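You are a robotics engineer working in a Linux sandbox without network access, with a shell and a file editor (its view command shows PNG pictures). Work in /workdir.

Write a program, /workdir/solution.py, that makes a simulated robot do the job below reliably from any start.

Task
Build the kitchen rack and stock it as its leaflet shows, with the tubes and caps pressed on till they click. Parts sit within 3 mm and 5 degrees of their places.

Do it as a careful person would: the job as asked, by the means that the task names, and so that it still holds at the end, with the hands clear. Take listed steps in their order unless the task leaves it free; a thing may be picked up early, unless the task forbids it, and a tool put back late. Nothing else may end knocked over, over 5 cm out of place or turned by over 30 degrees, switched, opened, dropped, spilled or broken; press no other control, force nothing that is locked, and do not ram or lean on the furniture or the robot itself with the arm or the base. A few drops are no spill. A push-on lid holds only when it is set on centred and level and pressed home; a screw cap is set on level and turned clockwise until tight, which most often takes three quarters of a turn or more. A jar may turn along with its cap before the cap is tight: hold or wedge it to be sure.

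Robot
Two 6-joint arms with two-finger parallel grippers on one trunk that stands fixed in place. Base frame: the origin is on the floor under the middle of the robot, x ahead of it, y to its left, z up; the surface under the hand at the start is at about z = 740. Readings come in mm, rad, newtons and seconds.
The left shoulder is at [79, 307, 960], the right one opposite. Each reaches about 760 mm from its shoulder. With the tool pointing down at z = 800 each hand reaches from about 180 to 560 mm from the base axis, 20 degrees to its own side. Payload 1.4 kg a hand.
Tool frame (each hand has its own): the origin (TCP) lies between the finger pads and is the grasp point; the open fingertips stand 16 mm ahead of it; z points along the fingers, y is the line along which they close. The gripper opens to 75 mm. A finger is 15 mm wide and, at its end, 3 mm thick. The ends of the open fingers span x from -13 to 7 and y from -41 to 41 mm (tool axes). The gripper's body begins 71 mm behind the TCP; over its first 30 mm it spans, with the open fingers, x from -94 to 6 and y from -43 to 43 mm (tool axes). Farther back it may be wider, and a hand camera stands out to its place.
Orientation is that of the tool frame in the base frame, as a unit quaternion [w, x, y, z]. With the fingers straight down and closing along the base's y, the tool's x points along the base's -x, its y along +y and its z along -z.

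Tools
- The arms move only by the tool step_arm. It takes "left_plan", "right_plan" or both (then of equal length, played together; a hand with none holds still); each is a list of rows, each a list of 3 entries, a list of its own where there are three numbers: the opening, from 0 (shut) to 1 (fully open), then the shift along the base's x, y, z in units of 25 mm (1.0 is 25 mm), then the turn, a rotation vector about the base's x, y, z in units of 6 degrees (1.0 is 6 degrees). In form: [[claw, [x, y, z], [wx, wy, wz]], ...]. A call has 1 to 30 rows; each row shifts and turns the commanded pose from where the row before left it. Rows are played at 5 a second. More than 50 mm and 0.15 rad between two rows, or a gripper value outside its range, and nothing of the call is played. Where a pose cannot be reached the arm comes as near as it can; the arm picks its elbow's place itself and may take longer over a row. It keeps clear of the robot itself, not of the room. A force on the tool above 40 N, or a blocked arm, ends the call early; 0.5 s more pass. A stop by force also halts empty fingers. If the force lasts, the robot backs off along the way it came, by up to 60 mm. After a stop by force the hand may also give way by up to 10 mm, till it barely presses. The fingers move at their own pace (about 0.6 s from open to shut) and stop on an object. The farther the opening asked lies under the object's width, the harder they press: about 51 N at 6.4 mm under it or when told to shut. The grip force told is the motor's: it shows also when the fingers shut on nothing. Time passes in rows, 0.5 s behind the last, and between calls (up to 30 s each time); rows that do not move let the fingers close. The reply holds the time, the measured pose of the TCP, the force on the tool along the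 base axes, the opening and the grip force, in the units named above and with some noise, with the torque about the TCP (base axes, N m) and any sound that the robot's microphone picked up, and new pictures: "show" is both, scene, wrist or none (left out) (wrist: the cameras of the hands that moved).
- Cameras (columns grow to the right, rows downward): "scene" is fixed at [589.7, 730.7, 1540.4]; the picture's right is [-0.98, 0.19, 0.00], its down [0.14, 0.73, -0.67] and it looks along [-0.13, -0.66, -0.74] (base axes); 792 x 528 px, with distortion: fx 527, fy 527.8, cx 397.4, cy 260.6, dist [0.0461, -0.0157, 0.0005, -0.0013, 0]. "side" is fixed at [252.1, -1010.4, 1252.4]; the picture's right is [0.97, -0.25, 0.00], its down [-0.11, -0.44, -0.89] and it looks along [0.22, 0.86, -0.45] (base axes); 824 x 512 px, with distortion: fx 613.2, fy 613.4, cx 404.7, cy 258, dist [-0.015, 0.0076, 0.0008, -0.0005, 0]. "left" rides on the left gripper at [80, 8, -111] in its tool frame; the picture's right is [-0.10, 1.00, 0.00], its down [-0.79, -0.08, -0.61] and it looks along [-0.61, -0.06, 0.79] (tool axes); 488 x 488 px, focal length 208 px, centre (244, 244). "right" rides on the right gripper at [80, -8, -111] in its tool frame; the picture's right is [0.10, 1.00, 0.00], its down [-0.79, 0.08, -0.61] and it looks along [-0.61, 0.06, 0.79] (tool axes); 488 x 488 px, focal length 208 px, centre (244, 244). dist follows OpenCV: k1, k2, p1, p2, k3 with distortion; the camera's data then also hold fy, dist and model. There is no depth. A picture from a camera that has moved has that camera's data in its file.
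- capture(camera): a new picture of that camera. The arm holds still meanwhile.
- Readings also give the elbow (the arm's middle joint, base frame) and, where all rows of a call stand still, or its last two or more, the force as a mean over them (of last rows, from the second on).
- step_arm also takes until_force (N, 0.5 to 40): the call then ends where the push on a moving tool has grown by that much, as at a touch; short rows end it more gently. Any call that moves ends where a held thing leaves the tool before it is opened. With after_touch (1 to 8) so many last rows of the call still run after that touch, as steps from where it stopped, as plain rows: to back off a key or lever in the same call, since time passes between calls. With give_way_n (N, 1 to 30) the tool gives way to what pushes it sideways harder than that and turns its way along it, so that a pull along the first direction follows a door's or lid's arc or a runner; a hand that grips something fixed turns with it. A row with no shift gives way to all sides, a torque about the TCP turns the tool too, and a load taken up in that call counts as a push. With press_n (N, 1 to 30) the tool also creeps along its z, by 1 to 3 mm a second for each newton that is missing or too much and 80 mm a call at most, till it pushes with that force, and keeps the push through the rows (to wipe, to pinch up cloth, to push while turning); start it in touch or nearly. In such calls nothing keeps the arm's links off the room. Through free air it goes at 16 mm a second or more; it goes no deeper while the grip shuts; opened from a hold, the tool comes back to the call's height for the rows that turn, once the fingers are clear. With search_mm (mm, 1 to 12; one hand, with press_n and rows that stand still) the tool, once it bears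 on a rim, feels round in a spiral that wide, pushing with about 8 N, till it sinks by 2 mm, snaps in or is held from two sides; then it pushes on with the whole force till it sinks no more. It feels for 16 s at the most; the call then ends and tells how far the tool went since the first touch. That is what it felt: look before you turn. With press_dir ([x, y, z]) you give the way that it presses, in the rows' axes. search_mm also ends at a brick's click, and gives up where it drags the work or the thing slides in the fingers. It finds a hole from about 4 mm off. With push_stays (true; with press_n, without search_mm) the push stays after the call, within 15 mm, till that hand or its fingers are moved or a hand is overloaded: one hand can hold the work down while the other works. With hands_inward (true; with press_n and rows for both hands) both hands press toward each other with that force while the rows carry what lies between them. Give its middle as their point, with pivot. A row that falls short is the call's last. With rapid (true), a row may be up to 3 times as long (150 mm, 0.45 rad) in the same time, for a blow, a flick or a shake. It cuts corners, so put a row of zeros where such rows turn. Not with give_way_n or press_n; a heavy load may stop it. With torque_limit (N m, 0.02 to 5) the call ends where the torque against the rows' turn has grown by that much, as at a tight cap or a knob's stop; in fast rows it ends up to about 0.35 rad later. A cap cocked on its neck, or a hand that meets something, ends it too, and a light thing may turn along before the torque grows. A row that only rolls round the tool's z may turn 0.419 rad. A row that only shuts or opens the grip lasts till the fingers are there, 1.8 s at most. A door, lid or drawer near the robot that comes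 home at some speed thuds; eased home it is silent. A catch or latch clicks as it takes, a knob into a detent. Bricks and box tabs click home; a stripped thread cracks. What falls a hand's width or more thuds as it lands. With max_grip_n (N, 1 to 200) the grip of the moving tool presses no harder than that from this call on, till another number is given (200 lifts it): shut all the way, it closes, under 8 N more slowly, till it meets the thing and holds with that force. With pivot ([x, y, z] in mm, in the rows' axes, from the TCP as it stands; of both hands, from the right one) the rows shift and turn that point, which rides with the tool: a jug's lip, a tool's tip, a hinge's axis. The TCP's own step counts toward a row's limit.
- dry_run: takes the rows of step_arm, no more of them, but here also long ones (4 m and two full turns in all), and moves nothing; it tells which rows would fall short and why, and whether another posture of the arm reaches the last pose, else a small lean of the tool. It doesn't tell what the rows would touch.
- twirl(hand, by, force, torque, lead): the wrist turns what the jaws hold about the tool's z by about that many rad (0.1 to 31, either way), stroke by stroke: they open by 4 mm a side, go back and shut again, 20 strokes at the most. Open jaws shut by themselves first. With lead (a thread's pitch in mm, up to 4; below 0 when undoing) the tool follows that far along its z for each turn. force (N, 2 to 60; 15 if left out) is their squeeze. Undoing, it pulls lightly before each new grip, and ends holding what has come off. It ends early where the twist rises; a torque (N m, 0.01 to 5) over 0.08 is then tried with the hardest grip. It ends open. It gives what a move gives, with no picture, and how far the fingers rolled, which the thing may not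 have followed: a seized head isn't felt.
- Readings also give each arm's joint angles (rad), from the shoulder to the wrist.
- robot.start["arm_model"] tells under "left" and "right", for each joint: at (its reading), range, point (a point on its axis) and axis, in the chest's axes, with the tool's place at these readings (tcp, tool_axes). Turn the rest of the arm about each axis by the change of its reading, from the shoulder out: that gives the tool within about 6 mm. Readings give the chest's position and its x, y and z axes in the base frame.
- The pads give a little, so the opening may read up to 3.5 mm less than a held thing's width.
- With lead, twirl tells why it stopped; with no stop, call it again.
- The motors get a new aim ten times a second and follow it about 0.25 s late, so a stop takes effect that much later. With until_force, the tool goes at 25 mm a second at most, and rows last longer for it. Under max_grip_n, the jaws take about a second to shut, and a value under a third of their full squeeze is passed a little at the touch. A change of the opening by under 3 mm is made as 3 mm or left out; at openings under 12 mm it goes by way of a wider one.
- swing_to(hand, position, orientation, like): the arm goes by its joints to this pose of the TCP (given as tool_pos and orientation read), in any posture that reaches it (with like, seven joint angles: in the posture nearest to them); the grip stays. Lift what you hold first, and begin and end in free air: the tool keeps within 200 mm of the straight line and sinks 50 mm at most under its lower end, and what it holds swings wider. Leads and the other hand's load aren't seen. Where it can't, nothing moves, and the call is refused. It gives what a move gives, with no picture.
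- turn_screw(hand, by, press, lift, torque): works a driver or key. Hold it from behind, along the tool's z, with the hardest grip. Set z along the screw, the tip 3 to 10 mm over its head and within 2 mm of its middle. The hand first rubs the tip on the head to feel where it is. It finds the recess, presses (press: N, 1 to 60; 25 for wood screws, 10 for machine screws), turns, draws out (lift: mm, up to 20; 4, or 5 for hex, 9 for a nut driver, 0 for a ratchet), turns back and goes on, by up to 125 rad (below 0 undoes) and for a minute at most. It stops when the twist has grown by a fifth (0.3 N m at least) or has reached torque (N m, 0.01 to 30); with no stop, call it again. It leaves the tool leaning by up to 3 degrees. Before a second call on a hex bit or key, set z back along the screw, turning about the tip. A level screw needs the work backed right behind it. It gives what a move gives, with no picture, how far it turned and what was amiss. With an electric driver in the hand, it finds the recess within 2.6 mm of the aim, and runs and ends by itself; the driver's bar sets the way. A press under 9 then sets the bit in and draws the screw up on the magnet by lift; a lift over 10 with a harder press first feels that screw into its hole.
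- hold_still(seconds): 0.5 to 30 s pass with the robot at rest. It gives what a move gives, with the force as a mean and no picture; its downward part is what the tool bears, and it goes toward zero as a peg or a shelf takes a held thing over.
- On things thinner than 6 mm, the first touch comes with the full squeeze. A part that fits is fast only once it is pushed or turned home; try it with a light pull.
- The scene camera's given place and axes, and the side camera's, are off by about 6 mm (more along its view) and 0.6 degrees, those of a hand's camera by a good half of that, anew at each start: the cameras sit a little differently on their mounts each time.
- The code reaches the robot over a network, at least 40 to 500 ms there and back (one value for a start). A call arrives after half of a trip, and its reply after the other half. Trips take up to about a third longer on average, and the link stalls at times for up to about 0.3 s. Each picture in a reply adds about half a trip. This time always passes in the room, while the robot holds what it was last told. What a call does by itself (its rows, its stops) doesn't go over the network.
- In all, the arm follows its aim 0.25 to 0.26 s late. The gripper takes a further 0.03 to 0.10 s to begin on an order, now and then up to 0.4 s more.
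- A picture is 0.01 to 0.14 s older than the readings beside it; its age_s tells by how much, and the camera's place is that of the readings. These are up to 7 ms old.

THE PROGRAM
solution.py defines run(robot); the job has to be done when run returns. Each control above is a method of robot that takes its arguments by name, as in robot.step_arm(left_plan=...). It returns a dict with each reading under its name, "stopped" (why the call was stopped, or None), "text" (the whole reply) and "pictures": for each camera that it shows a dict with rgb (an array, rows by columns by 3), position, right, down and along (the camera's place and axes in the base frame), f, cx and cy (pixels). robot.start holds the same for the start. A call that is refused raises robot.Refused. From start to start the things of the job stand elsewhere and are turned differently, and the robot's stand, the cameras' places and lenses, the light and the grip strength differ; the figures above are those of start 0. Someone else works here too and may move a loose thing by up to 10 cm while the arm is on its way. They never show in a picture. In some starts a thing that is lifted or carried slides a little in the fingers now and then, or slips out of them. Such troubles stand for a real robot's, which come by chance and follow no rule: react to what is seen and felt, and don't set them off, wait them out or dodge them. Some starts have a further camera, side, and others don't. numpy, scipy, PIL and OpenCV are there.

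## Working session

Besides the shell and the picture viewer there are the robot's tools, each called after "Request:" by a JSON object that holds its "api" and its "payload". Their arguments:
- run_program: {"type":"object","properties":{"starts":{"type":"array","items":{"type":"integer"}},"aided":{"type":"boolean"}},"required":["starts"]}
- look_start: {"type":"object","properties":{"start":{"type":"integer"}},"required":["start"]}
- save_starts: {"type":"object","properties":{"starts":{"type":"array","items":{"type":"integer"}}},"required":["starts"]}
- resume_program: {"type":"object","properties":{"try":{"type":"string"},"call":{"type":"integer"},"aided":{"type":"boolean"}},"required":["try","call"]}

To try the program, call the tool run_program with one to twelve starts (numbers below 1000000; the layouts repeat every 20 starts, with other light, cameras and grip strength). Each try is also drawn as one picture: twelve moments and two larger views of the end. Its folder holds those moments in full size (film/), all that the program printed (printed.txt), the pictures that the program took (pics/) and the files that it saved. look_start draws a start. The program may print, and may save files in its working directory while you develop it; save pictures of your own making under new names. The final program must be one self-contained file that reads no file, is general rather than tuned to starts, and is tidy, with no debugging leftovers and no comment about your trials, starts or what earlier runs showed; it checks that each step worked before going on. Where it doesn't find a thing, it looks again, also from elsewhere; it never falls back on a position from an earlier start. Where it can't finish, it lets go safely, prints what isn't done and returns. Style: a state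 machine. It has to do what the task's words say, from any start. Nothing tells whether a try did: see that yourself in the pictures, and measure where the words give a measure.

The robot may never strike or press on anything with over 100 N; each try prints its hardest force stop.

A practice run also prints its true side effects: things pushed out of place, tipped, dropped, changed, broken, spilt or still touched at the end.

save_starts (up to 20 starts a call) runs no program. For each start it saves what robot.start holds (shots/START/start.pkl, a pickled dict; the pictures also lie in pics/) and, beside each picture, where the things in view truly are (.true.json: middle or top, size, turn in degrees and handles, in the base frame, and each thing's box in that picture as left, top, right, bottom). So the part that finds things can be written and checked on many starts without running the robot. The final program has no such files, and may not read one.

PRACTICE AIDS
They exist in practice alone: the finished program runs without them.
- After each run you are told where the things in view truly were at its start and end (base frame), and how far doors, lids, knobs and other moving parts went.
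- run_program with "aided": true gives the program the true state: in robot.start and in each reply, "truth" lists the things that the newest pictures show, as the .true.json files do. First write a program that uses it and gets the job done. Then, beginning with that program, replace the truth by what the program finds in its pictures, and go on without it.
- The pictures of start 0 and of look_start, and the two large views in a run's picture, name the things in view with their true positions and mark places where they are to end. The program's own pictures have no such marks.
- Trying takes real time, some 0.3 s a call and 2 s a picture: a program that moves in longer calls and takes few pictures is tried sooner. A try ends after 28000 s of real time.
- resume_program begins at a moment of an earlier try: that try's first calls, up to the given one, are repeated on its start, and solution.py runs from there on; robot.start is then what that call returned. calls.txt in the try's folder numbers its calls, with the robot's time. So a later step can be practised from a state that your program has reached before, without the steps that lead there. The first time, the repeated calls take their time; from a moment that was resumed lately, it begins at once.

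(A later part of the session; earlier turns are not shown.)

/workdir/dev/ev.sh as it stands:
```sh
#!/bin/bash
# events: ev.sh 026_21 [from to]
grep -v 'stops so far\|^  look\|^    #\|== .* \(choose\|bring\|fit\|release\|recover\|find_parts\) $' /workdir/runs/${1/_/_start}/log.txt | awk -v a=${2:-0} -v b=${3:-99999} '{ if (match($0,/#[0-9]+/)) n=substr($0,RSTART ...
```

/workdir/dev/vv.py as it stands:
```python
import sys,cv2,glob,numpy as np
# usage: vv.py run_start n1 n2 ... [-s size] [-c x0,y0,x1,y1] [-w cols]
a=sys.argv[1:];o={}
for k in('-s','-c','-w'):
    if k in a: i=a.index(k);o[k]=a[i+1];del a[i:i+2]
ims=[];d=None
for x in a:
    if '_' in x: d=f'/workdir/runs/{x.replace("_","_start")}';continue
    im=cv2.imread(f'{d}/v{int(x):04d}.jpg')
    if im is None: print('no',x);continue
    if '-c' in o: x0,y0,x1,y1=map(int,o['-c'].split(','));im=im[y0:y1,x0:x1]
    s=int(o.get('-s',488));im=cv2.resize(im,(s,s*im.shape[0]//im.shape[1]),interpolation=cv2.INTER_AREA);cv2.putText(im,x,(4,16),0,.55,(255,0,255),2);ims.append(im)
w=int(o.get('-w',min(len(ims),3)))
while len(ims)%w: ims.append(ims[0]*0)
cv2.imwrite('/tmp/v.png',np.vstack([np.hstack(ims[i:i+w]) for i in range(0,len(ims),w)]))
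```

Request:
{"api": "run_program", "payload": {"starts": [163,165,162,167,168,169,170,172], "aided": true}}

```text
start 163: the program ran to its end; ended at 2029 s after 924 calls; force stops 0; side effects: none; picture: runs/052_start163/film.png
truly, at the start (base frame, mm): rack base middle [614.0, 82.0, 757.0], turned 87.0 degrees; rack shelf middle [702.0, 365.0, 762.0], turned -95.0 degrees; rack shelf middle [563.0, -223.0, 762.0], turned -84.0 degrees; food bag box middle [563.0, 321.0, 765.0], turned -90.0 degrees; glove box middle [365.0, -400.0, 758.0], turned -8.0 degrees; baking paper box middle [760.0, -31.0, 760.0], turned -89.0 degrees; long tube middle [423.0, 149.0, 751.0], turned -110.0 degrees; short tube middle [366.0, 28.0, 751.0], turned 64.0 degrees; corner cap middle [327.0, 316.0, 750.0], turned -122.0 degrees; long tube middle [458.0, 371.0, 751.0], turned 97.0 degrees; short tube middle [461.0, 5.0, 751.0], turned -119.0 degrees; corner cap middle [464.0, 223.0, 750.0], turned 162.0 degrees; long tube middle [576.0, 493.0, 751.0], turned 174.0 degrees; short tube middle [497.0, -82.0, 751.0], turned 25.0 degrees; corner cap middle [491.0, 280.0, 750.0], turned 120.0 degrees; long tube middle [406.0, 285.0, 751.0], turned -100.0 degrees
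truly, at the end (base frame, mm): rack base middle [345.0, -136.0, 757.0], turned 89.0 degrees; rack shelf middle [345.0, -136.0, 856.0], turned -91.0 degrees; rack shelf middle [345.0, -136.0, 934.0], turned -91.0 degrees; food bag box middle [346.0, -137.0, 772.0], turned 89.0 degrees; glove box middle [346.0, -137.0, 868.0], turned 89.0 degrees; baking paper box middle [345.0, -135.0, 948.0], turned -91.0 degrees; long tube middle [291.0, -40.0, 804.0], turned 65.0 degrees; short tube middle [287.0, -231.0, 894.0], turned -115.0 degrees; corner cap middle [290.0, -39.0, 953.0], turned 86.0 degrees; long tube middle [288.0, -232.0, 804.0], turned 66.0 degrees; short tube middle [402.0, -41.0, 894.0], turned -91.0 degrees; corner cap middle [399.0, -233.0, 953.0], turned 162.0 degrees; long tube middle [403.0, -41.0, 804.0], turned -6.0 degrees; short tube middle [399.0, -233.0, 894.0], turned -76.0 degrees; corner cap middle [287.0, -231.0, 953.0], turned 102.0 degrees; long tube middle [400.0, -233.0, 804.0], turned 66.0 degrees
take: things have moved around the long tube
take: things have moved around the long tube
take: things have moved around the beige shelf
The rack is built and stocked.
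END t 2029.2 calls 924 cpu 163

start 165: the program ran to its end; ended at 1387 s after 785 calls; force stops 0; side effects: none; picture: runs/052_start165/film.png
truly, at the start (base frame, mm): rack base middle [542.0, 154.0, 757.0], turned -84.0 degrees; rack shelf middle [619.0, 462.0, 762.0], turned -73.0 degrees; rack shelf middle [745.0, -270.0, 762.0], turned -89.0 degrees; food bag box middle [361.0, 519.0, 765.0], turned -73.0 degrees; glove box middle [516.0, -83.0, 758.0], turned -99.0 degrees; baking paper box middle [701.0, 143.0, 760.0], turned -89.0 degrees; long tube middle [332.0, 13.0, 751.0], turned 65.0 degrees; short tube middle [356.0, -60.0, 751.0], turned -61.0 degrees; corner cap middle [692.0, -17.0, 750.0], turned 124.0 degrees; long tube middle [410.0, 362.0, 751.0], turned -103.0 degrees; short tube middle [432.0, -43.0, 751.0], turned -37.0 degrees; corner cap middle [286.0, 336.0, 750.0], turned -170.0 degrees; long tube middle [280.0, 190.0, 751.0], turned -67.0 degrees; short tube middle [377.0, -156.0, 751.0], turned 134.0 degrees; corner cap middle [383.0, 116.0, 750.0], turned 142.0 degrees; long tube middle [388.0, 222.0, 751.0], turned -31.0 degrees
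truly, at the end (base frame, mm): rack base middle [344.0, -105.0, 757.0], turned -90.0 degrees; rack shelf middle [344.0, -105.0, 856.0], turned -90.0 degrees; rack shelf middle [343.0, -105.0, 934.0], turned -90.0 degrees; food bag box middle [343.0, -105.0, 772.0], turned 90.0 degrees; glove box middle [343.0, -105.0, 868.0], turned -90.0 degrees; baking paper box middle [343.0, -106.0, 948.0], turned -91.0 degrees; long tube middle [288.0, -201.0, 804.0], turned -105.0 degrees; short tube middle [288.0, -9.0, 894.0], turned -91.0 degrees; corner cap middle [287.0, -201.0, 953.0], turned -17.0 degrees; long tube middle [288.0, -9.0, 804.0], turned 42.0 degrees; short tube middle [399.0, -201.0, 894.0], turned -78.0 degrees; corner cap middle [288.0, -9.0, 953.0], turned 11.0 degrees; long tube middle [400.0, -201.0, 804.0], turned 65.0 degrees; short tube middle [287.0, -201.0, 894.0], turned -115.0 degrees; corner cap middle [399.0, -201.0, 953.0], turned 95.0 degrees; long tube middle [400.0, -9.0, 804.0], turned 78.0 degrees
take: things have moved around the long tube
take: things have moved around the long tube
take: things have moved around the short tube
The rack is built and stocked.
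END t 1387.3 calls 785 cpu 123

start 162: the program ran to its end; ended at 1632 s after 800 calls; force stops 0; side effects: none; picture: runs/052_start162/film.png
truly, at the start (base frame, mm): rack base middle [558.0, 62.0, 757.0], turned -89.0 degrees; rack shelf middle [772.0, 413.0, 762.0], turned 20.0 degrees; rack shelf middle [773.0, -294.0, 762.0], turned -2.0 degrees; food bag box middle [541.0, 390.0, 765.0], turned -85.0 degrees; glove box middle [519.0, -259.0, 758.0], turned 125.0 degrees; baking paper box middle [693.0, 71.0, 760.0], turned -93.0 degrees; long tube middle [350.0, 304.0, 751.0], turned -127.0 degrees; short tube middle [244.0, -227.0, 751.0], turned 93.0 degrees; corner cap middle [332.0, 151.0, 750.0], turned 39.0 degrees; long tube middle [477.0, 227.0, 751.0], turned -91.0 degrees; short tube middle [428.0, 21.0, 751.0], turned -126.0 degrees; corner cap middle [692.0, 195.0, 750.0], turned -102.0 degrees; long tube middle [320.0, 427.0, 751.0], turned -99.0 degrees; short tube middle [430.0, -83.0, 751.0], turned 60.0 degrees; corner cap middle [649.0, -118.0, 750.0], turned -152.0 degrees; long tube middle [619.0, 235.0, 751.0], turned 53.0 degrees
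truly, at the end (base frame, mm): rack base middle [354.0, 43.0, 757.0], turned 1.0 degrees; rack shelf middle [354.0, 44.0, 856.0], turned 1.0 degrees; rack shelf middle [355.0, 43.0, 934.0], turned 1.0 degrees; food bag box middle [354.0, 43.0, 772.0], turned 1.0 degrees; glove box middle [354.0, 44.0, 868.0], turned -179.0 degrees; baking paper box middle [355.0, 43.0, 948.0], turned -179.0 degrees; long tube middle [451.0, -11.0, 804.0], turned -143.0 degrees; short tube middle [450.0, 101.0, 894.0], turned 169.0 degrees; corner cap middle [259.0, -14.0, 953.0], turned 26.0 degrees; long tube middle [449.0, 100.0, 804.0], turned 71.0 degrees; short tube middle [258.0, 98.0, 894.0], turned -32.0 degrees; corner cap middle [450.0, 101.0, 953.0], turned 180.0 degrees; long tube middle [257.0, 98.0, 804.0], turned 86.0 degrees; short tube middle [259.0, -14.0, 894.0], turned -72.0 degrees; corner cap middle [258.0, 98.0, 953.0], turned -50.0 degrees; long tube middle [259.0, -14.0, 804.0], turned 20.0 degrees
The rack is built and stocked.
END t 1631.4 calls 800 cpu 116

start 167: the program ran to its end; ended at 1198 s after 673 calls; force stops 0; side effects: none; picture: runs/052_start167/film.png
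truly, at the start (base frame, mm): rack base middle [569.0, 89.0, 757.0], turned -90.0 degrees; rack shelf middle [616.0, 491.0, 762.0], turned 157.0 degrees; rack shelf middle [678.0, -292.0, 762.0], turned 68.0 degrees; food bag box middle [296.0, 281.0, 765.0], turned 84.0 degrees; glove box middle [521.0, -165.0, 758.0], turned -90.0 degrees; baking paper box middle [707.0, 175.0, 760.0], turned -92.0 degrees; long tube middle [318.0, 85.0, 751.0], turned 112.0 degrees; short tube middle [438.0, -75.0, 751.0], turned 82.0 degrees; corner cap middle [651.0, 326.0, 750.0], turned -55.0 degrees; long tube middle [406.0, 229.0, 751.0], turned -142.0 degrees; short tube middle [337.0, 16.0, 751.0], turned -89.0 degrees; corner cap middle [356.0, -151.0, 750.0], turned 68.0 degrees; long tube middle [549.0, 318.0, 751.0], turned -9.0 degrees; short tube middle [258.0, -137.0, 751.0], turned -118.0 degrees; corner cap middle [373.0, -313.0, 750.0], turned -147.0 degrees; long tube middle [365.0, 538.0, 751.0], turned 86.0 degrees
truly, at the end (base frame, mm): rack base middle [367.0, 86.0, 757.0], turned 1.0 degrees; rack shelf middle [367.0, 86.0, 856.0], turned 1.0 degrees; rack shelf middle [367.0, 86.0, 934.0], turned -179.0 degrees; food bag box middle [367.0, 86.0, 772.0], turned -179.0 degrees; glove box middle [367.0, 86.0, 868.0], turned -179.0 degrees; baking paper box middle [367.0, 87.0, 948.0], turned 1.0 degrees; long tube middle [273.0, 28.0, 804.0], turned -58.0 degrees; short tube middle [464.0, 31.0, 894.0], turned -142.0 degrees; corner cap middle [462.0, 144.0, 953.0], turned -105.0 degrees; long tube middle [270.0, 140.0, 804.0], turned -21.0 degrees; short tube middle [462.0, 143.0, 894.0], turned 69.0 degrees; corner cap middle [464.0, 32.0,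 953.0], turned 170.0 degrees; long tube middle [462.0, 143.0, 804.0], turned 86.0 degrees; short tube middle [272.0, 28.0, 894.0], turned -61.0 degrees; corner cap middle [272.0, 29.0, 953.0], turned -29.0 degrees; long tube middle [464.0, 31.0, 804.0], turned -131.0 degrees
The rack is built and stocked.
END t 1197.9 calls 673 cpu 105

start 168: the program ran to its end; ended at 1352 s after 775 calls; force stops 0; side effects: none; picture: runs/052_start168/film.png
truly, at the start (base frame, mm): rack base middle [522.0, 2.0, 757.0], turned -88.0 degrees; rack shelf middle [767.0, 319.0, 762.0], turned 0.0 degrees; rack shelf middle [682.0, -367.0, 762.0], turned 91.0 degrees; food bag box middle [460.0, 177.0, 765.0], turned 176.0 degrees; glove box middle [490.0, -200.0, 758.0], turned -24.0 degrees; baking paper box middle [668.0, 132.0, 760.0], turned 75.0 degrees; long tube middle [619.0, 382.0, 751.0], turned 138.0 degrees; short tube middle [304.0, 136.0, 751.0], turned -109.0 degrees; corner cap middle [445.0, 380.0, 750.0], turned 59.0 degrees; long tube middle [491.0, 314.0, 751.0], turned -120.0 degrees; short tube middle [366.0, -97.0, 751.0], turned -76.0 degrees; corner cap middle [359.0, 61.0, 750.0], turned 94.0 degrees; long tube middle [516.0, 466.0, 751.0], turned 30.0 degrees; short tube middle [412.0, -304.0, 751.0], turned -58.0 degrees; corner cap middle [563.0, 243.0, 750.0], turned 119.0 degrees; long tube middle [278.0, 225.0, 751.0], turned 121.0 degrees
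truly, at the end (base frame, mm): rack base middle [370.0, 18.0, 757.0], turned 179.0 degrees; rack shelf middle [370.0, 18.0, 856.0], turned -1.0 degrees; rack shelf middle [370.0, 19.0, 934.0], turned 179.0 degrees; food bag box middle [371.0, 18.0, 772.0], turned 179.0 degrees; glove box middle [371.0, 18.0, 868.0], turned -1.0 degrees; baking paper box middle [371.0, 19.0, 948.0], turned -1.0 degrees; long tube middle [273.0, -36.0, 804.0], turned 61.0 degrees; short tube middle [467.0, 72.0, 894.0], turned -132.0 degrees; corner cap middle [275.0, 77.0, 953.0], turned -76.0 degrees; long tube middle [275.0, 76.0, 804.0], turned 83.0 degrees; short tube middle [465.0, -40.0, 894.0], turned 130.0 degrees; corner cap middle [465.0, -40.0, 953.0], turned 122.0 degrees; long tube middle [467.0, 72.0, 804.0], turned -145.0 degrees; short tube middle [273.0, -36.0, 894.0], turned -73.0 degrees; corner cap middle [467.0, 72.0, 953.0], turned 36.0 degrees; long tube middle [465.0, -40.0, 804.0], turned 71.0 degrees
The rack is built and stocked.
END t 1352.3 calls 775 cpu 116

start 169: the program ran to its end; ended at 1254 s after 704 calls; force stops 0; side effects: none; picture: runs/052_start169/film.png
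truly, at the start (base frame, mm): rack base middle [551.0, 110.0, 757.0], turned -90.0 degrees; rack shelf middle [687.0, 509.0, 762.0], turned -10.0 degrees; rack shelf middle [662.0, -160.0, 762.0], turned -87.0 degrees; food bag box middle [486.0, 490.0, 765.0], turned -85.0 degrees; glove box middle [333.0, 38.0, 758.0], turned -2.0 degrees; baking paper box middle [689.0, 132.0, 760.0], turned 100.0 degrees; long tube middle [244.0, 342.0, 751.0], turned -140.0 degrees; short tube middle [446.0, -218.0, 751.0], turned -107.0 degrees; corner cap middle [620.0, 373.0, 750.0], turned -170.0 degrees; long tube middle [379.0, 355.0, 751.0], turned 177.0 degrees; short tube middle [343.0, 190.0, 751.0], turned 92.0 degrees; corner cap middle [523.0, -81.0, 750.0], turned -121.0 degrees; long tube middle [226.0, 402.0, 751.0], turned 57.0 degrees; short tube middle [423.0, -298.0, 751.0], turned 43.0 degrees; corner cap middle [303.0, -40.0, 750.0], turned -55.0 degrees; long tube middle [259.0, 140.0, 751.0], turned -141.0 degrees
truly, at the end (base frame, mm): rack base middle [397.0, 105.0, 757.0], turned -90.0 degrees; rack shelf middle [397.0, 104.0, 856.0], turned -90.0 degrees; rack shelf middle [397.0, 104.0, 934.0], turned -90.0 degrees; food bag box middle [397.0, 104.0, 772.0], turned 90.0 degrees; glove box middle [399.0, 104.0, 868.0], turned 90.0 degrees; baking paper box middle [397.0, 104.0, 948.0], turned 90.0 degrees; long tube middle [341.0, 201.0, 804.0], turned 117.0 degrees; short tube middle [342.0, 8.0, 894.0], turned -66.0 degrees; corner cap middle [341.0, 8.0, 953.0], turned 148.0 degrees; long tube middle [453.0, 201.0, 804.0], turned 85.0 degrees; short tube middle [453.0, 201.0, 894.0], turned -118.0 degrees; corner cap middle [453.0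, 8.0, 953.0], turned -56.0 degrees; long tube middle [342.0, 9.0, 804.0], turned 53.0 degrees; short tube middle [454.0, 9.0, 894.0], turned -78.0 degrees; corner cap middle [341.0, 200.0, 953.0], turned -120.0 degrees; long tube middle [454.0, 9.0, 804.0], turned 49.0 degrees
The rack is built and stocked.
END t 1253.7 calls 704 cpu 103

start 170: the program ran to its end; ended at 1548 s after 818 calls; force stops 4, the hardest at 40 N; side effects: none; picture: runs/052_start170/film.png
truly, at the start (base frame, mm): rack base middle [534.0, 130.0, 757.0], turned -89.0 degrees; rack shelf middle [660.0, 418.0, 762.0], turned -92.0 degrees; rack shelf middle [745.0, -266.0, 762.0], turned 82.0 degrees; food bag box middle [510.0, 507.0, 765.0], turned -72.0 degrees; glove box middle [261.0, -85.0, 758.0], turned -71.0 degrees; baking paper box middle [691.0, 110.0, 760.0], turned -77.0 degrees; long tube middle [406.0, 180.0, 751.0], turned 15.0 degrees; short tube middle [590.0, -61.0, 751.0], turned -145.0 degrees; corner cap middle [360.0, 65.0, 750.0], turned -151.0 degrees; long tube middle [378.0, 388.0, 751.0], turned 126.0 degrees; short tube middle [480.0, -299.0, 751.0], turned 83.0 degrees; corner cap middle [334.0, 197.0, 750.0], turned 101.0 degrees; long tube middle [380.0, 532.0, 751.0], turned 61.0 degrees; short tube middle [446.0, -36.0, 751.0], turned -109.0 degrees; corner cap middle [672.0, 248.0, 750.0], turned 111.0 degrees; long tube middle [479.0, 320.0, 751.0], turned -31.0 degrees
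truly, at the end (base frame, mm): rack base middle [413.0, -99.0, 757.0], turned -93.0 degrees; rack shelf middle [412.0, -99.0, 856.0], turned 87.0 degrees; rack shelf middle [412.0, -99.0, 934.0], turned 87.0 degrees; food bag box middle [413.0, -100.0, 772.0], turned 87.0 degrees; glove box middle [412.0, -99.0, 868.0], turned 86.0 degrees; baking paper box middle [412.0, -99.0, 948.0], turned -93.0 degrees; long tube middle [362.0, -1.0, 804.0], turned 67.0 degrees; short tube middle [473.0, -6.0, 894.0], turned 72.0 degrees; corner cap middle [351.0, -192.0, 953.0], turned -156.0 degrees; long tube middle [474.0, -6.0, 804.0], turned 76.0 degrees; short tube middle [351.0, -192.0, 894.0], turned 150.0 degrees; corner cap middle [463.0, -198.0, 953.0], turned 44.0 degrees; long tube middle [352.0, -192.0, 804.0], turned 50.0 degrees; short tube middle [361.0, 0.0, 894.0], turned -61.0 degrees; corner cap middle [361.0, -1.0, 953.0], turned 72.0 degrees; long tube middle [464.0, -198.0, 804.0], turned 73.0 degrees
take: things have moved around the short tube
take: the yellow box is out of reach
tow: things have moved around the yellow box
take: the yellow box is out of reach
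The rack is built and stocked.
END t 1547.9 calls 818 cpu 155

start 172: the program ran to its end; ended at 1452 s after 837 calls; force stops 0; side effects: none; picture: runs/052_start172/film.png
truly, at the start (base frame, mm): rack base middle [557.0, 42.0, 757.0], turned -93.0 degrees; rack shelf middle [769.0, 348.0, 762.0], turned 176.0 degrees; rack shelf middle [753.0, -378.0, 762.0], turned -95.0 degrees; food bag box middle [561.0, 413.0, 765.0], turned -63.0 degrees; glove box middle [629.0, -166.0, 758.0], turned -30.0 degrees; baking paper box middle [696.0, 16.0, 760.0], turned -87.0 degrees; long tube middle [295.0, 27.0, 751.0], turned -39.0 degrees; short tube middle [506.0, -312.0, 751.0], turned 103.0 degrees; corner cap middle [328.0, 179.0, 750.0], turned 91.0 degrees; long tube middle [487.0, 225.0, 751.0], turned 176.0 degrees; short tube middle [438.0, 131.0, 751.0], turned -154.0 degrees; corner cap middle [672.0, 234.0, 750.0], turned -13.0 degrees; long tube middle [376.0, 280.0, 751.0], turned -60.0 degrees; short tube middle [428.0, -390.0, 751.0], turned -56.0 degrees; corner cap middle [416.0, -281.0, 750.0], turned 9.0 degrees; long tube middle [580.0, 225.0, 751.0], turned 22.0 degrees
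truly, at the end (base frame, mm): rack base middle [382.0, -7.0, 757.0], turned 171.0 degrees; rack shelf middle [382.0, -6.0, 856.0], turned 171.0 degrees; rack shelf middle [382.0, -6.0, 934.0], turned -9.0 degrees; food bag box middle [382.0, -7.0, 772.0], turned -9.0 degrees; glove box middle [383.0, -6.0, 868.0], turned -9.0 degrees; baking paper box middle [383.0, -4.0, 948.0], turned -9.0 degrees; long tube middle [278.0, -47.0, 804.0], turned -18.0 degrees; short tube middle [279.0, -47.0, 894.0], turned -57.0 degrees; corner cap middle [485.0, 35.0, 953.0], turned 162.0 degrees; long tube middle [296.0, 64.0, 804.0], turned 40.0 degrees; short tube middle [486.0, 34.0, 894.0], turned 63.0 degrees; corner cap middle [296.0, 64.0, 953.0], turned -104.0 degrees; long tube middle [485.0, 34.0, 804.0], turned 73.0 degrees; short tube middle [468.0, -77.0, 894.0], turned 135.0 degrees; corner cap middle [278.0, -46.0, 953.0], turned 99.0 degrees; long tube middle [468.0, -77.0, 804.0], turned -145.0 degrees
take: things have moved around the long tube
The rack is built and stocked.
END t 1451.7 calls 837 cpu 134
```

```bash
cd /workdir/dev; OMP_NUM_THREADS=1 python3 bx.py 052 | cut -c1-110; grep -n '!! ' ../runs/052_start170/log.txt | grep -v 'snap$' | cut -c1-200; awk '/take yellow box .* orange shelf/,/ check /' ../runs/052_start172/log.txt | sed -E 's/ +/ /g' | cut -c1-330 | tail -22
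```

```text
052_162 # 584 pink r g12 lean 25 true x  0.0 y -0.0 seen x  0.8 y -0.1 q0.90 n 86 dyaw 0 cho 
052_162 # 797 yell r g15 lean 36 true x  0.0 y -0.0 seen x  0.5 y  0.2 q0.85 n 66 dyaw 0 cho 
052_163 # 690 pink r g12 lean 25 true x -0.0 y  1.0 seen x  0.9 y  0.7 q0.82 n 78 dyaw 0 cho 
052_163 # 921 yell l g22 lean 54 true x  1.0 y -0.0 seen x  0.2 y  0.6 q0.68 n 75 dyaw 0 cho 
052_165 # 570 pink r g12 lean 24 true x -0.0 y -1.0 seen x -0.0 y -0.5 q0.71 n 78 dyaw 0 cho 
052_165 # 782 yell l g18 lean 48 true x -1.0 y  0.0 seen x -0.1 y -0.1 q0.82 n 61 dyaw -1 cho 
052_167 # 457 pink r g12 lean 25 true x  0.0 y -0.0 seen x  1.1 y  0.0 q0.88 n 78 dyaw 0 cho 
052_167 # 670 yell l g21 lean 55 true x -0.0 y  1.0 seen x  0.8 y  0.6 q0.78 n 59 dyaw 0 cho 
052_168 # 352 blue l g12 lean 25 true x -1.0 y  0.0 seen x -0.5 y  0.5 q0.92 n 84 dyaw 0 cho 
052_168 # 562 pink r g12 lean 26 true x -1.0 y -0.0 seen x -0.1 y -0.0 q0.81 n 68 dyaw 0 cho 
052_168 # 765 yell r g12 lean 25 true x -1.0 y -0.0 seen x -0.4 y -0.7 q0.71 n 80 dyaw 0 cho 
052_169 # 491 pink r g15 lean 36 true x -0.0 y  1.0 seen x  1.1 y  1.2 q0.79 n 81 dyaw 0 cho 
052_169 # 701 yell l g21 lean 53 true x  0.0 y  0.0 seen x -0.1 y  0.0 q0.72 n 62 dyaw 0 cho 
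052_170 # 314 blue l g12 lean 25 true x -1.0 y  0.0 seen x -0.5 y  0.2 q0.97 n 88 dyaw 0 cho 
052_170 # 527 pink r g12 lean 25 true x  0.0 y -0.0 seen x  0.8 y  0.1 q0.82 n 80 dyaw 0 cho 
052_170 # 815 yell l g18 lean 47 true x  0.0 y  0.0 seen x  1.2 y -0.3 q0.70 n 60 dyaw 0 cho 
052_172 # 410 blue l g18 lean 47 true x -0.2 y -1.0 seen x -0.8 y -0.4 q0.94 n 62 dyaw 0 cho 
052_172 # 625 pink r g12 lean 25 true x -0.8 y -1.1 seen x -0.3 y -0.7 q0.78 n 66 dyaw 0 cho 
052_172 # 834 yell l g12 lean 27 true x -0.7 y  2.1 seen x -0.2 y  1.5 q0.74 n 74 dyaw 0 cho <<<
19 mean [-0.3   0.1   0.23  0.15] sd [0.54 0.75 0.62 0.57] resid sd [0.54 0.38]
525:   !! #743 t1353.0 stopped in row 3 (left hand): the force on the tool passed its limit at 40 N (the readings are from after the stop); the commanded pose is now the measured one 
527:   !! #744 t1354.5 stopped in row 4 (left hand): the force on the tool passed its limit at 40 N (the readings are from after the stop); the commanded pose is now the measured one 
546:   !! #760 t1415.1 stopped in row 4 (left hand): the force on the tool passed its limit at 40 N (the readings are from after the stop); the commanded pose is now the measured one 
548:   !! #761 t1416.5 stopped in row 3 (left hand): the force on the tool passed its limit at 40 N (the readings are from after the stop); the commanded pose is now the measured one 
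 look #816 l yellow b q0.67 n74 s0.8 [0. 0. 0.][ 0.1 -0. -0.1] T[-3 -9 -2]y0t1/0 | orange s q0.57 n41 s1.1 [-0.3 -0.4 -0.2][-0.2 0.1 0.1] T[ -4 -10 -2]y-0t0/0 | orange s NO q0.57 n41 s0.3 [ 0.1 -0.6 -0.2][-0. 0. -0.] T[ -4 -10 -2]y-0t0/0 | cap q0.59 n22 s1.6 [ 0.4 -0.1 0.6][0.1 0.2 0. ] T[ -2 -10 -2]t0/0 | cap q0.92 n25 s1.8 [0.
== #818 t1420.7 fit 
 #819 t1421.9 miss [-0.6 -0.1 2.6] [-0.1 0. 0. ] lead [ 0.2 -4. -0.7] F[ 1.6 -2.1 0.8] w55.1 g13.9
 #820 t1423.1 miss [-1. 0.2 0.3] [-0. 0.1 -0. ] lead [ 1.2 -4.3 -0.6] F[ 2.9 -2.3 1.7] w55.1 g13.1
 #821 t1424.5 miss [ 3.2 -4.5 23.7] [-1.1 -0.9 -0. ] lead [-2.1 -1.1 -1.9] F[-4.4 5.4 -4.4] w55.1 g13.2
 #822 t1425.3 miss [-0.1 -1.1 18.2] [-0.2 -0.1 -0. ] lead [-1.8 -0.2 -3.9] F[-0.4 0. 1. ] w55.1 g13.4
 #823 t1426.3 miss [-0.3 -0.9 17.9] [-0.1 0. 0. ] lead [-1.7 -0.2 -3.7] F[-0.3 0.1 0.8] w55.1 g12.7
 look #823 l yellow b q0.69 n74 s0.6 [-0. 0. 0.1][ 0. 0. -0.] T[-3 -9 -2]y-0t0/0 | orange s q0.72 n42 s1.1 [-0.2 -0.5 -0.5][-0.2 -0.1 -0. ] T[-3 -9 -2]y-0t0/0 | cap q0.65 n22 s1.4 [ 0.3 -0.1 0.6][0.1 0.2 0. ] T[ -2 -10 -2]t0/1 | cap q0.81 n30 s3.2 [0.8 0.2 1. ][ 0.3 0.2 -0.1] T[-3 -9 -1]t0/1
 #824 t1427.6 miss [-4. 3.9 10. ] [1.1 1. 0.1] lead [ 1.9 -3.5 -1.9] F[ 0.4 -0.7 1.4] w55.1 g13.2
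 #825 t1428.4 miss [-0.9 0.6 5. ] [0.3 0.3 0. ] lead [ 2.7 -4. 1.9] F[ 3.8 -5. 1.7] w55.1 g13.4
 #826 t1429.4 miss [-0.1 -0.5 5.3] [0.1 0.1 0.1] lead [ 1.8 -3.2 1.5] F[-0.8 0.9 -2.5] w55.1 g13.4
 look #826 l yellow b q0.64 n74 s0.4 [-0. 0. -0.][-0. -0. -0.] T[-3 -9 -3]y-0t0/0 | yellow b NO q0.65 n74 s0.2 [ 0. -0. 0.][-0. -0. -0.] T[-3 -9 -3]y-0t0/0 | yellow b NO q0.64 n74 s0.2 [ 0. -0. 0.1][-0.1 -0.1 -0. ] T[-3 -9 -3]y-0t0/0 | yellow b NO q0.65 n74 s2.8 [ 5.1 -0.1 0.8][ -0.1 -14. -0.1] T[-3 -9 -3]y-0t0/14 | yellow b NO 
 #827 t1433.1 miss [ 1.6 -2.1 7.2] [-0.2 -0.2 0. ] lead [-0.3 -1.7 1.5] F[-1. 1.1 -3.7] w55.1 g12.6
 #828 t1434.3 miss [-0.2 -0.1 6.9] [-0. -0. 0.1] lead [ 0.1 -1.7 1.3] F[ 4.4 -5.6 0.7] w55.1 g13.4
 #829 t1435.5 miss [-1.1 0.9 4.6] [0.1 0.1 0. ] lead [ 1.1 -2.5 0.6] F[ 3.3 -4.4 0.4] w55.1 g13.4
 #830 t1436.7 miss [-0.1 -0.3 3.4] [-0.2 -0.1 0.1] lead [ 1.2 -2.4 -0.7] F[ 1.4 -2.4 1.4] w55.1 g13.1
 #831 t1437.9 miss [0.7 1.1 1.4] [-0.1 -0.1 0.1] lead [ 0.5 -3.6 -1.3] F[ 0.8 -1.8 1.1] w55.1 g13.3
== #831 t1437.9 release 
 #832 t1439.3 miss [1.2 0.7 1.8] [-0.2 -0.1 0.1] lead [ 0.1 -3.3 -1.3] F[-2.3 1.8 -0.9] w74.9 g0.2
 look #834 l orange s q0.59 n47 s1.5 [ 0.9 -1. -0.5][-0.1 -0.1 -0.1] T[-4 -9 -2]y-0t0/0 | orange s NO q0.61 n46 s0.9 [ 0.9 -1.2 -0.5][ 0.2 -0.1 -0.1] T[-3 -9 -2]y-0t0/0 | cap q0.53 n10 s0.3 [ 0.1 -0.1 -0. ][ 0. 0. -0.] T[-5 -9 -2]t0/0 | cap q0.74 n14 s1.5 [-0. -0.7 -0.2][ 0.2 -0.1 0. ] T[ -2 -10 -2]t0/1 | cap q0.69 n14 s0.3 [ 0.
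== #834 t1441.9 choose 
== #834 t1441.9 check 
```

```bash
cd /workdir/runs; for s in 163 165 170 172; do echo "--- $s"; grep -B1 "things have moved" 052_start$s/log.txt | grep look | sed -E 's/ +/ /g; s/\[[-0-9. ]*\]\[[-0-9. ]*\]//g' | cut -c1-420; done
```

```text
--- 163
 look #147 l beige sh NO q0.82 n68 s1.1 f0.05 v0.00  T[-2 1 0]y0t0/0 | blue box NO q0.99 n11 s0.5 f0.00 v0.00  T[-2 0 0]y0t0/0 | long tub q0.65 n72 s3.7  T[-8 -5 0]t90/90 | long tub NO q0.64 n73 s1.7 f0.75 v1.00  T[-17 -11 0]t90/90
--- 165
--- 170
--- 172
```

```bash
cd /workdir/dev; ./ev.sh 052_170 700 800 40; sed -n '515,550p' ../runs/052_start170/log.txt | sed -E 's/ +/ /g' | cut -c1-210 | grep -v "stops so far\|??"; cd ../runs;  for s in 163 165 170 172; do echo "--- $s"; grep -A1 "things have moved" 052_start$s/log.txt | grep 'look' | sed -E 's/ +/ /g; s/\[[-0-9. ]*\]\[[-0-9. ]*\]//g' | cut -c1-480; done
```

```text
#738 yellow box left cost 3 from [647 119 740] to [410 -87 929] orange shelf grip 22 open 75/75 sl 11 90
take: the yellow box is out of reach
 ?? #743 stopped in row 3 (left hand): the force on the tool passed its limit at 40 N (the readings are from after the stop); the commanded pose is no
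 !! #743 stopped in row 3 (left hand): the force on the tool passed its limit at 40 N (the readings are from after the stop); the commanded pose is no
 ?? #744 stopped in row 4 (left hand): the force on the tool passed its limit at 40 N (the readings are from after the stop); the commanded pose is no
 !! #744 stopped in row 4 (left hand): the force on the tool passed its limit at 40 N (the readings are from after the stop); the commanded pose is no
#749 tow yellow box left [663 116 740] way [-29 -6 0] z [0, -0, -0]
tow: things have moved around the yellow box
#755 yellow box left cost 6 from [646 121 740] to [410 -83 929] orange shelf grip 21 open 75/75 sl 8 83
take: the yellow box is out of reach
 ?? #760 stopped in row 4 (left hand): the force on the tool passed its limit at 40 N (the readings are from after the stop); the commanded pose is no
 !! #760 stopped in row 4 (left hand): the force on the tool passed its limit at 40 N (the readings are from after the stop); the commanded pose is no
 ?? #761 stopped in row 3 (left hand): the force on the tool passed its limit at 40 N (the readings are from after the stop); the commanded pose is no
 !! #761 stopped in row 3 (left hand): the force on the tool passed its limit at 40 N (the readings are from after the stop); the commanded pose is no
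#765 tow yellow box left [659 115 740] way [-29 -6 0] z [0, -0, -0]
#775 yellow box left cost 3 from [620 111 740] to [410 -88 929] orange shelf grip 18 open 75/75 sl 24 70
 #735 t1336.8 lead [ 1. 1.2 -1.5] F[-2. 3.6 0.4] w22.8 g59.1
== #735 t1336.8 release 
 #736 t1338.3 miss [ 2.1 -1.7 1.6] [-0.6 -0.1 -0.2] lead [ 0.4 1.8 -3. ] F[-4.6 6.5 -3. ] w41.8 g0.1
 look #738 l orange s q0.88 n36 s2.3 [-1.4 1.5 0. ][0.1 0.2 0.3] T[ 1 -11 -2]y-2t0/0 | cap q0.84 n33 s0.9 [ 0.3 -0. -0.2][-0. -0. 0.] T[ -3 -13 -2]t0/0 | cap q0.86 n30 s1.5 [-0. 0.4 0.1][-0.5 -0.1 -0. ] T[-1 -8
== #738 t1341.3 choose 
== #738 t1341.3 take yellow box left cost 3.0 from [647.8 119.6 740. ] to [410.8 -87.7 929.6] orange shelf grip 22 at [-20. 0. 26.] open 75.0/75.0 z [0.17, -0.77, -0.62] -> z [-0.01, -0.79, -0.61] x [0.01, 0.61
take: the yellow box is out of reach
 look #741 l yellow b NO q0.73 n69 s7.0 [ -8.1 -17.2 5.5][-0.6 0.1 -0.3] T[ 5 -24 0]y-2t0/0 | yellow b q0.72 n68 s4.8 f0.60 v0.99 [ -8.1 -17.3 5.4][-0.5 0.1 -0.2] T[-12 -19 0]y-1t0/0
== #741 t1349.9 recover 
 !! #743 t1353.0 stopped in row 3 (left hand): the force on the tool passed its limit at 40 N (the readings are from after the stop); the commanded pose is now the measured one 
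 !! #744 t1354.5 stopped in row 4 (left hand): the force on the tool passed its limit at 40 N (the readings are from after the stop); the commanded pose is now the measured one 
 look #749 r orange s NO q0.85 n83 s0.5 [-2.2 2. 0.4][ 0.1 -0. -0.1] T[ 1 -12 -2]y-2t0/0 | orange s NO q0.69 n123 s2.6 [-2.8 32.1 0.2][ 0.1 -0. -0.2] T[ 31 -12 -2]y-2t0/0 | orange s NO q0.71 n120 s2.7 [-32.3 1.
== #749 t1368.0 find_parts 
== #749 t1368.0 choose 
== #749 t1368.0 tow yellow box left [663.6 116.2 740.3] way [-29.3 -6.5 0. ] z [0.62, -0.15, -0.77]
 #750 t1391.6 lead [ 0.6 -6.5 -1. ] F[0.1 1.7 0.3] w74.8 g0.1
 #751 t1392.6 lead [-0. 0. 0.] F[0.8 0.7 0.1] w74.8 g0.2
 #752 t1399.5 lead [ 4.4 1.6 -0.1] F[-7.8 3.5 1. ] w0.0 g40.9
 #753 t1400.7 lead [ 4.3 2.1 -0.3] F[-6.3 2.8 1.7] w0.0 g41.2
tow: things have moved around the yellow box
 look #753 l yellow b NO q0.87 n54 s5.6 [ 9. 15.9 -1. ][-0.1 -0.5 0.4] T[-11 -20 0]y-2t0/0 | yellow b q0.87 n53 s2.4 f0.67 v0.86 [ 9. 15.9 -1. ][-0.2 -0.5 0.4] T[ 7 -25 0]y-2t0/0
== #753 t1400.7 recover 
== #755 t1403.5 find_parts 
== #755 t1403.5 choose 
== #755 t1403.5 take yellow box left cost 6.9 from [646.2 121.2 740.2] to [410.8 -83.4 929.7] orange shelf grip 21 at [ 0. 0. 26.] open 75.0/75.0 z [0.18, -0.77, -0.62] -> z [-0.01, -0.79, -0.61] x [0.01, 0.61,
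take: the yellow box is out of reach
 look #758 l yellow b q0.69 n71 s5.0 [ -7.5 -14.6 -0.3][ 0.1 -0. -0.3] T[ -8 -22 0]y-2t0/0 | yellow b NO q0.65 n71 s1.6 f0.62 v1.00 [ -7.6 -14.7 -0.4][ 0. 0.1 -0.2] T[ 7 -25 0]y-2t0/0
== #758 t1411.8 recover 
 !! #760 t1415.1 stopped in row 4 (left hand): the force on the tool passed its limit at 40 N (the readings are from after the stop); the commanded pose is now the measured one 
 !! #761 t1416.5 stopped in row 3 (left hand): the force on the tool passed its limit at 40 N (the readings are from after the stop); the commanded pose is now the measured one 
 look #765 r orange s NO q0.80 n91 s0.4 [1. 0.4 0. ][ 0.1 0.1 -0.1] T[ 1 -16 -2]y-2t0/0 | orange s NO q0.69 n119 s2.5 [ 0.6 30.5 -0.1][ 0.2 0. -0.1] T[ 31 -16 -2]y-2t0/0 | orange s NO q0.70 n114 s2.4 [-28.9 0.1
== #765 t1428.5 find_parts 
--- 163
 look #149 l beige sh NO q0.80 n65 s4.3  T[-1 1 0]y0t0/0 | beige sh NO q0.79 n65 s4.0 f0.01 v0.00  T[-1 1 0]y0t0/0 | blue box NO q0.91 n25 s3.2 f0.03 v0.00  T[-2 0 0]y0t0/0 | long tub NO q0.43 n76 s2.1  T[-8 -5 0]t90/90 | long tub q0.71 n67 s3.7 f0.87 v1.00  T[-18 -35 0]t90/90
 look #156 l beige sh NO q0.81 n71 s5.3  T[-1 1 0]y0t0/0 | beige sh NO q0.80 n70 s4.7 f0.03 v0.00  T[-1 1 0]y0t0/0 | blue box NO q0.95 n13 s1.7 f0.00 v0.00  T[-2 0 0]y0t0/0 | long tub NO q0.09 n73 s0.8  T[-86 10 0]t90/90 | long tub NO q0.09 n74 s1.1 f0.03 v1.00  T[-86 10 0]t90/90
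 look #262 r beige sh NO q0.69 n94 s4.7  T[-11 -17 0]y-4t0/0 | beige sh q0.91 n88 s2.5 f0.52 v0.00  T[2 1 0]y0t0/0 | cap q0.82 n21 s1.4 f0.53 v1.00  T[2 0 0]t0/0 | cap q0.74 n16 s0.3 f0.55 v0.92  T[ 1 -1 0]t0/0 | long tub q0.69 n46 s0.8 f0.87 v1.00  T[ 2 -1 0]t90/90 | long tub q0.74 n61 s1.6 f0.60 v1.00  T[2 1 0]t90/90
--- 165
 look #179 l cap q0.93 n27 s1.5 f0.77 v0.78  T[ 2 -3 0]t0/0 | cap NO q0.50 n27 s0.7  T[ 6 -2 0]t0/0 | cap NO q0.39 n28 s3.9 f0.15 v1.00  T[ 6 -2 0]t0/0 | cap q0.92 n30 s0.9 f0.64 v1.00  T[ 3 -4 0]t0/0 | long tub q0.83 n77 s0.8 f0.71 v1.00  T[ 4 -3 0]t90/90 | long tub q0.75 n24 s1.2 f0.52 v0.13  T[ 4 -1 0]t90/90
 look #193 r long tub NO q0.06 n75 s0.9  T[-55 4 0]t90/90 | long tub q0.70 n80 s5.3 f0.65 v1.00  T[-3 4 0]t90/90 | short tu q0.72 n74 s2.3 f0.56 v1.00  T[-3 0 0]t90/90
 look #513 r short tu NO q0.59 n44 s5.9  T[-18 -3 0]t90/90 | short tu q0.59 n44 s2.6 f0.70 v0.96  T[2 4 0]t90/90
--- 170
 look #26 r base q0.84 n62 s1.3 f0.86 v0.65  T[ 10 -16 -2]y-2t0/0 | cap q0.80 n32 s2.2 f0.73 v0.97  T[ 9 -9 0]t0/0 | short tu NO q0.06 n59 s0.8  T[-83 -10 0]t90/90 | short tu NO q0.08 n37 s4.0 f0.01 v1.00  T[-83 -10 0]t90/90 | short tu q0.81 n18 s3.4 f0.66 v0.30  T[ 2 -16 0]t90/90
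 look #753 l yellow b NO q0.87 n54 s5.6  T[-11 -20 0]y-2t0/0 | yellow b q0.87 n53 s2.4 f0.67 v0.86  T[ 7 -25 0]y-2t0/0
--- 172
 look #216 l blue box q0.89 n13 s1.7 f0.51 v0.05  T[ -4 -11 0]y0t0/0 | yellow b q0.77 n40 s1.7 f0.44 v0.55  T[ -1 -10 0]y0t0/0 | long tub q0.65 n46 s1.3 f0.72 v1.00  T[-6 -8 0]t90/90 | long tub q0.73 n36 s1.4 f0.73 v0.95  T[-3 -9 0]t90/90 | short tu NO q0.05 n56 s0.8  T[-47 52 0]t90/90 | short tu NO q0.22 n52 s5.1 f0.01 v1.00  T[-47 52 0]t90/90
```

```bash
cd /workdir/dev; python3 vv.py 052_170 741 753 758 -s 700 -w 3; awk '/== #775 /,/ bring /' ../runs/052_start170/log.txt | sed -E 's/ +/ /g' | cut -c1-260
```

```text
== #775 t1467.9 choose 
== #775 t1467.9 take yellow box left cost 3.5 from [620.4 111.8 740.1] to [410. -88.1 929.7] orange shelf grip 18 at [ 0. 0. 26.] open 75.0/75.0 z [0.17, -0.69, -0.71] -> z [-0.01, -0.71, -0.7] x [0.01, 0.7, -0.71] slack 24 70
 look #778 l yellow b q0.76 n63 s2.3 f0.39 v0.77 [-1.3 -5.5 -1.5][0.1 0.1 0.1] T[ 0 -21 0]y-3t0/0
 look #780 l yellow b q0.70 n77 s1.7 f0.43 v1.00 [-0.2 0.5 -1. ][ 0.2 -0. -0. ] T[ 0 -21 0]y-3t0/0
 #786 t1489.6 lead [-3.2 2.1 -7.3] F[2.8 0.1 2.5] w54.8 g14.9
 look #788 l yellow b q0.67 n68 s2.1 [ 1.4 -0.3 -1.2][-0.6 -0.1 0.3] T[ 0 -19 -1]y-2t1/1
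== #788 t1492.8 bring 
```

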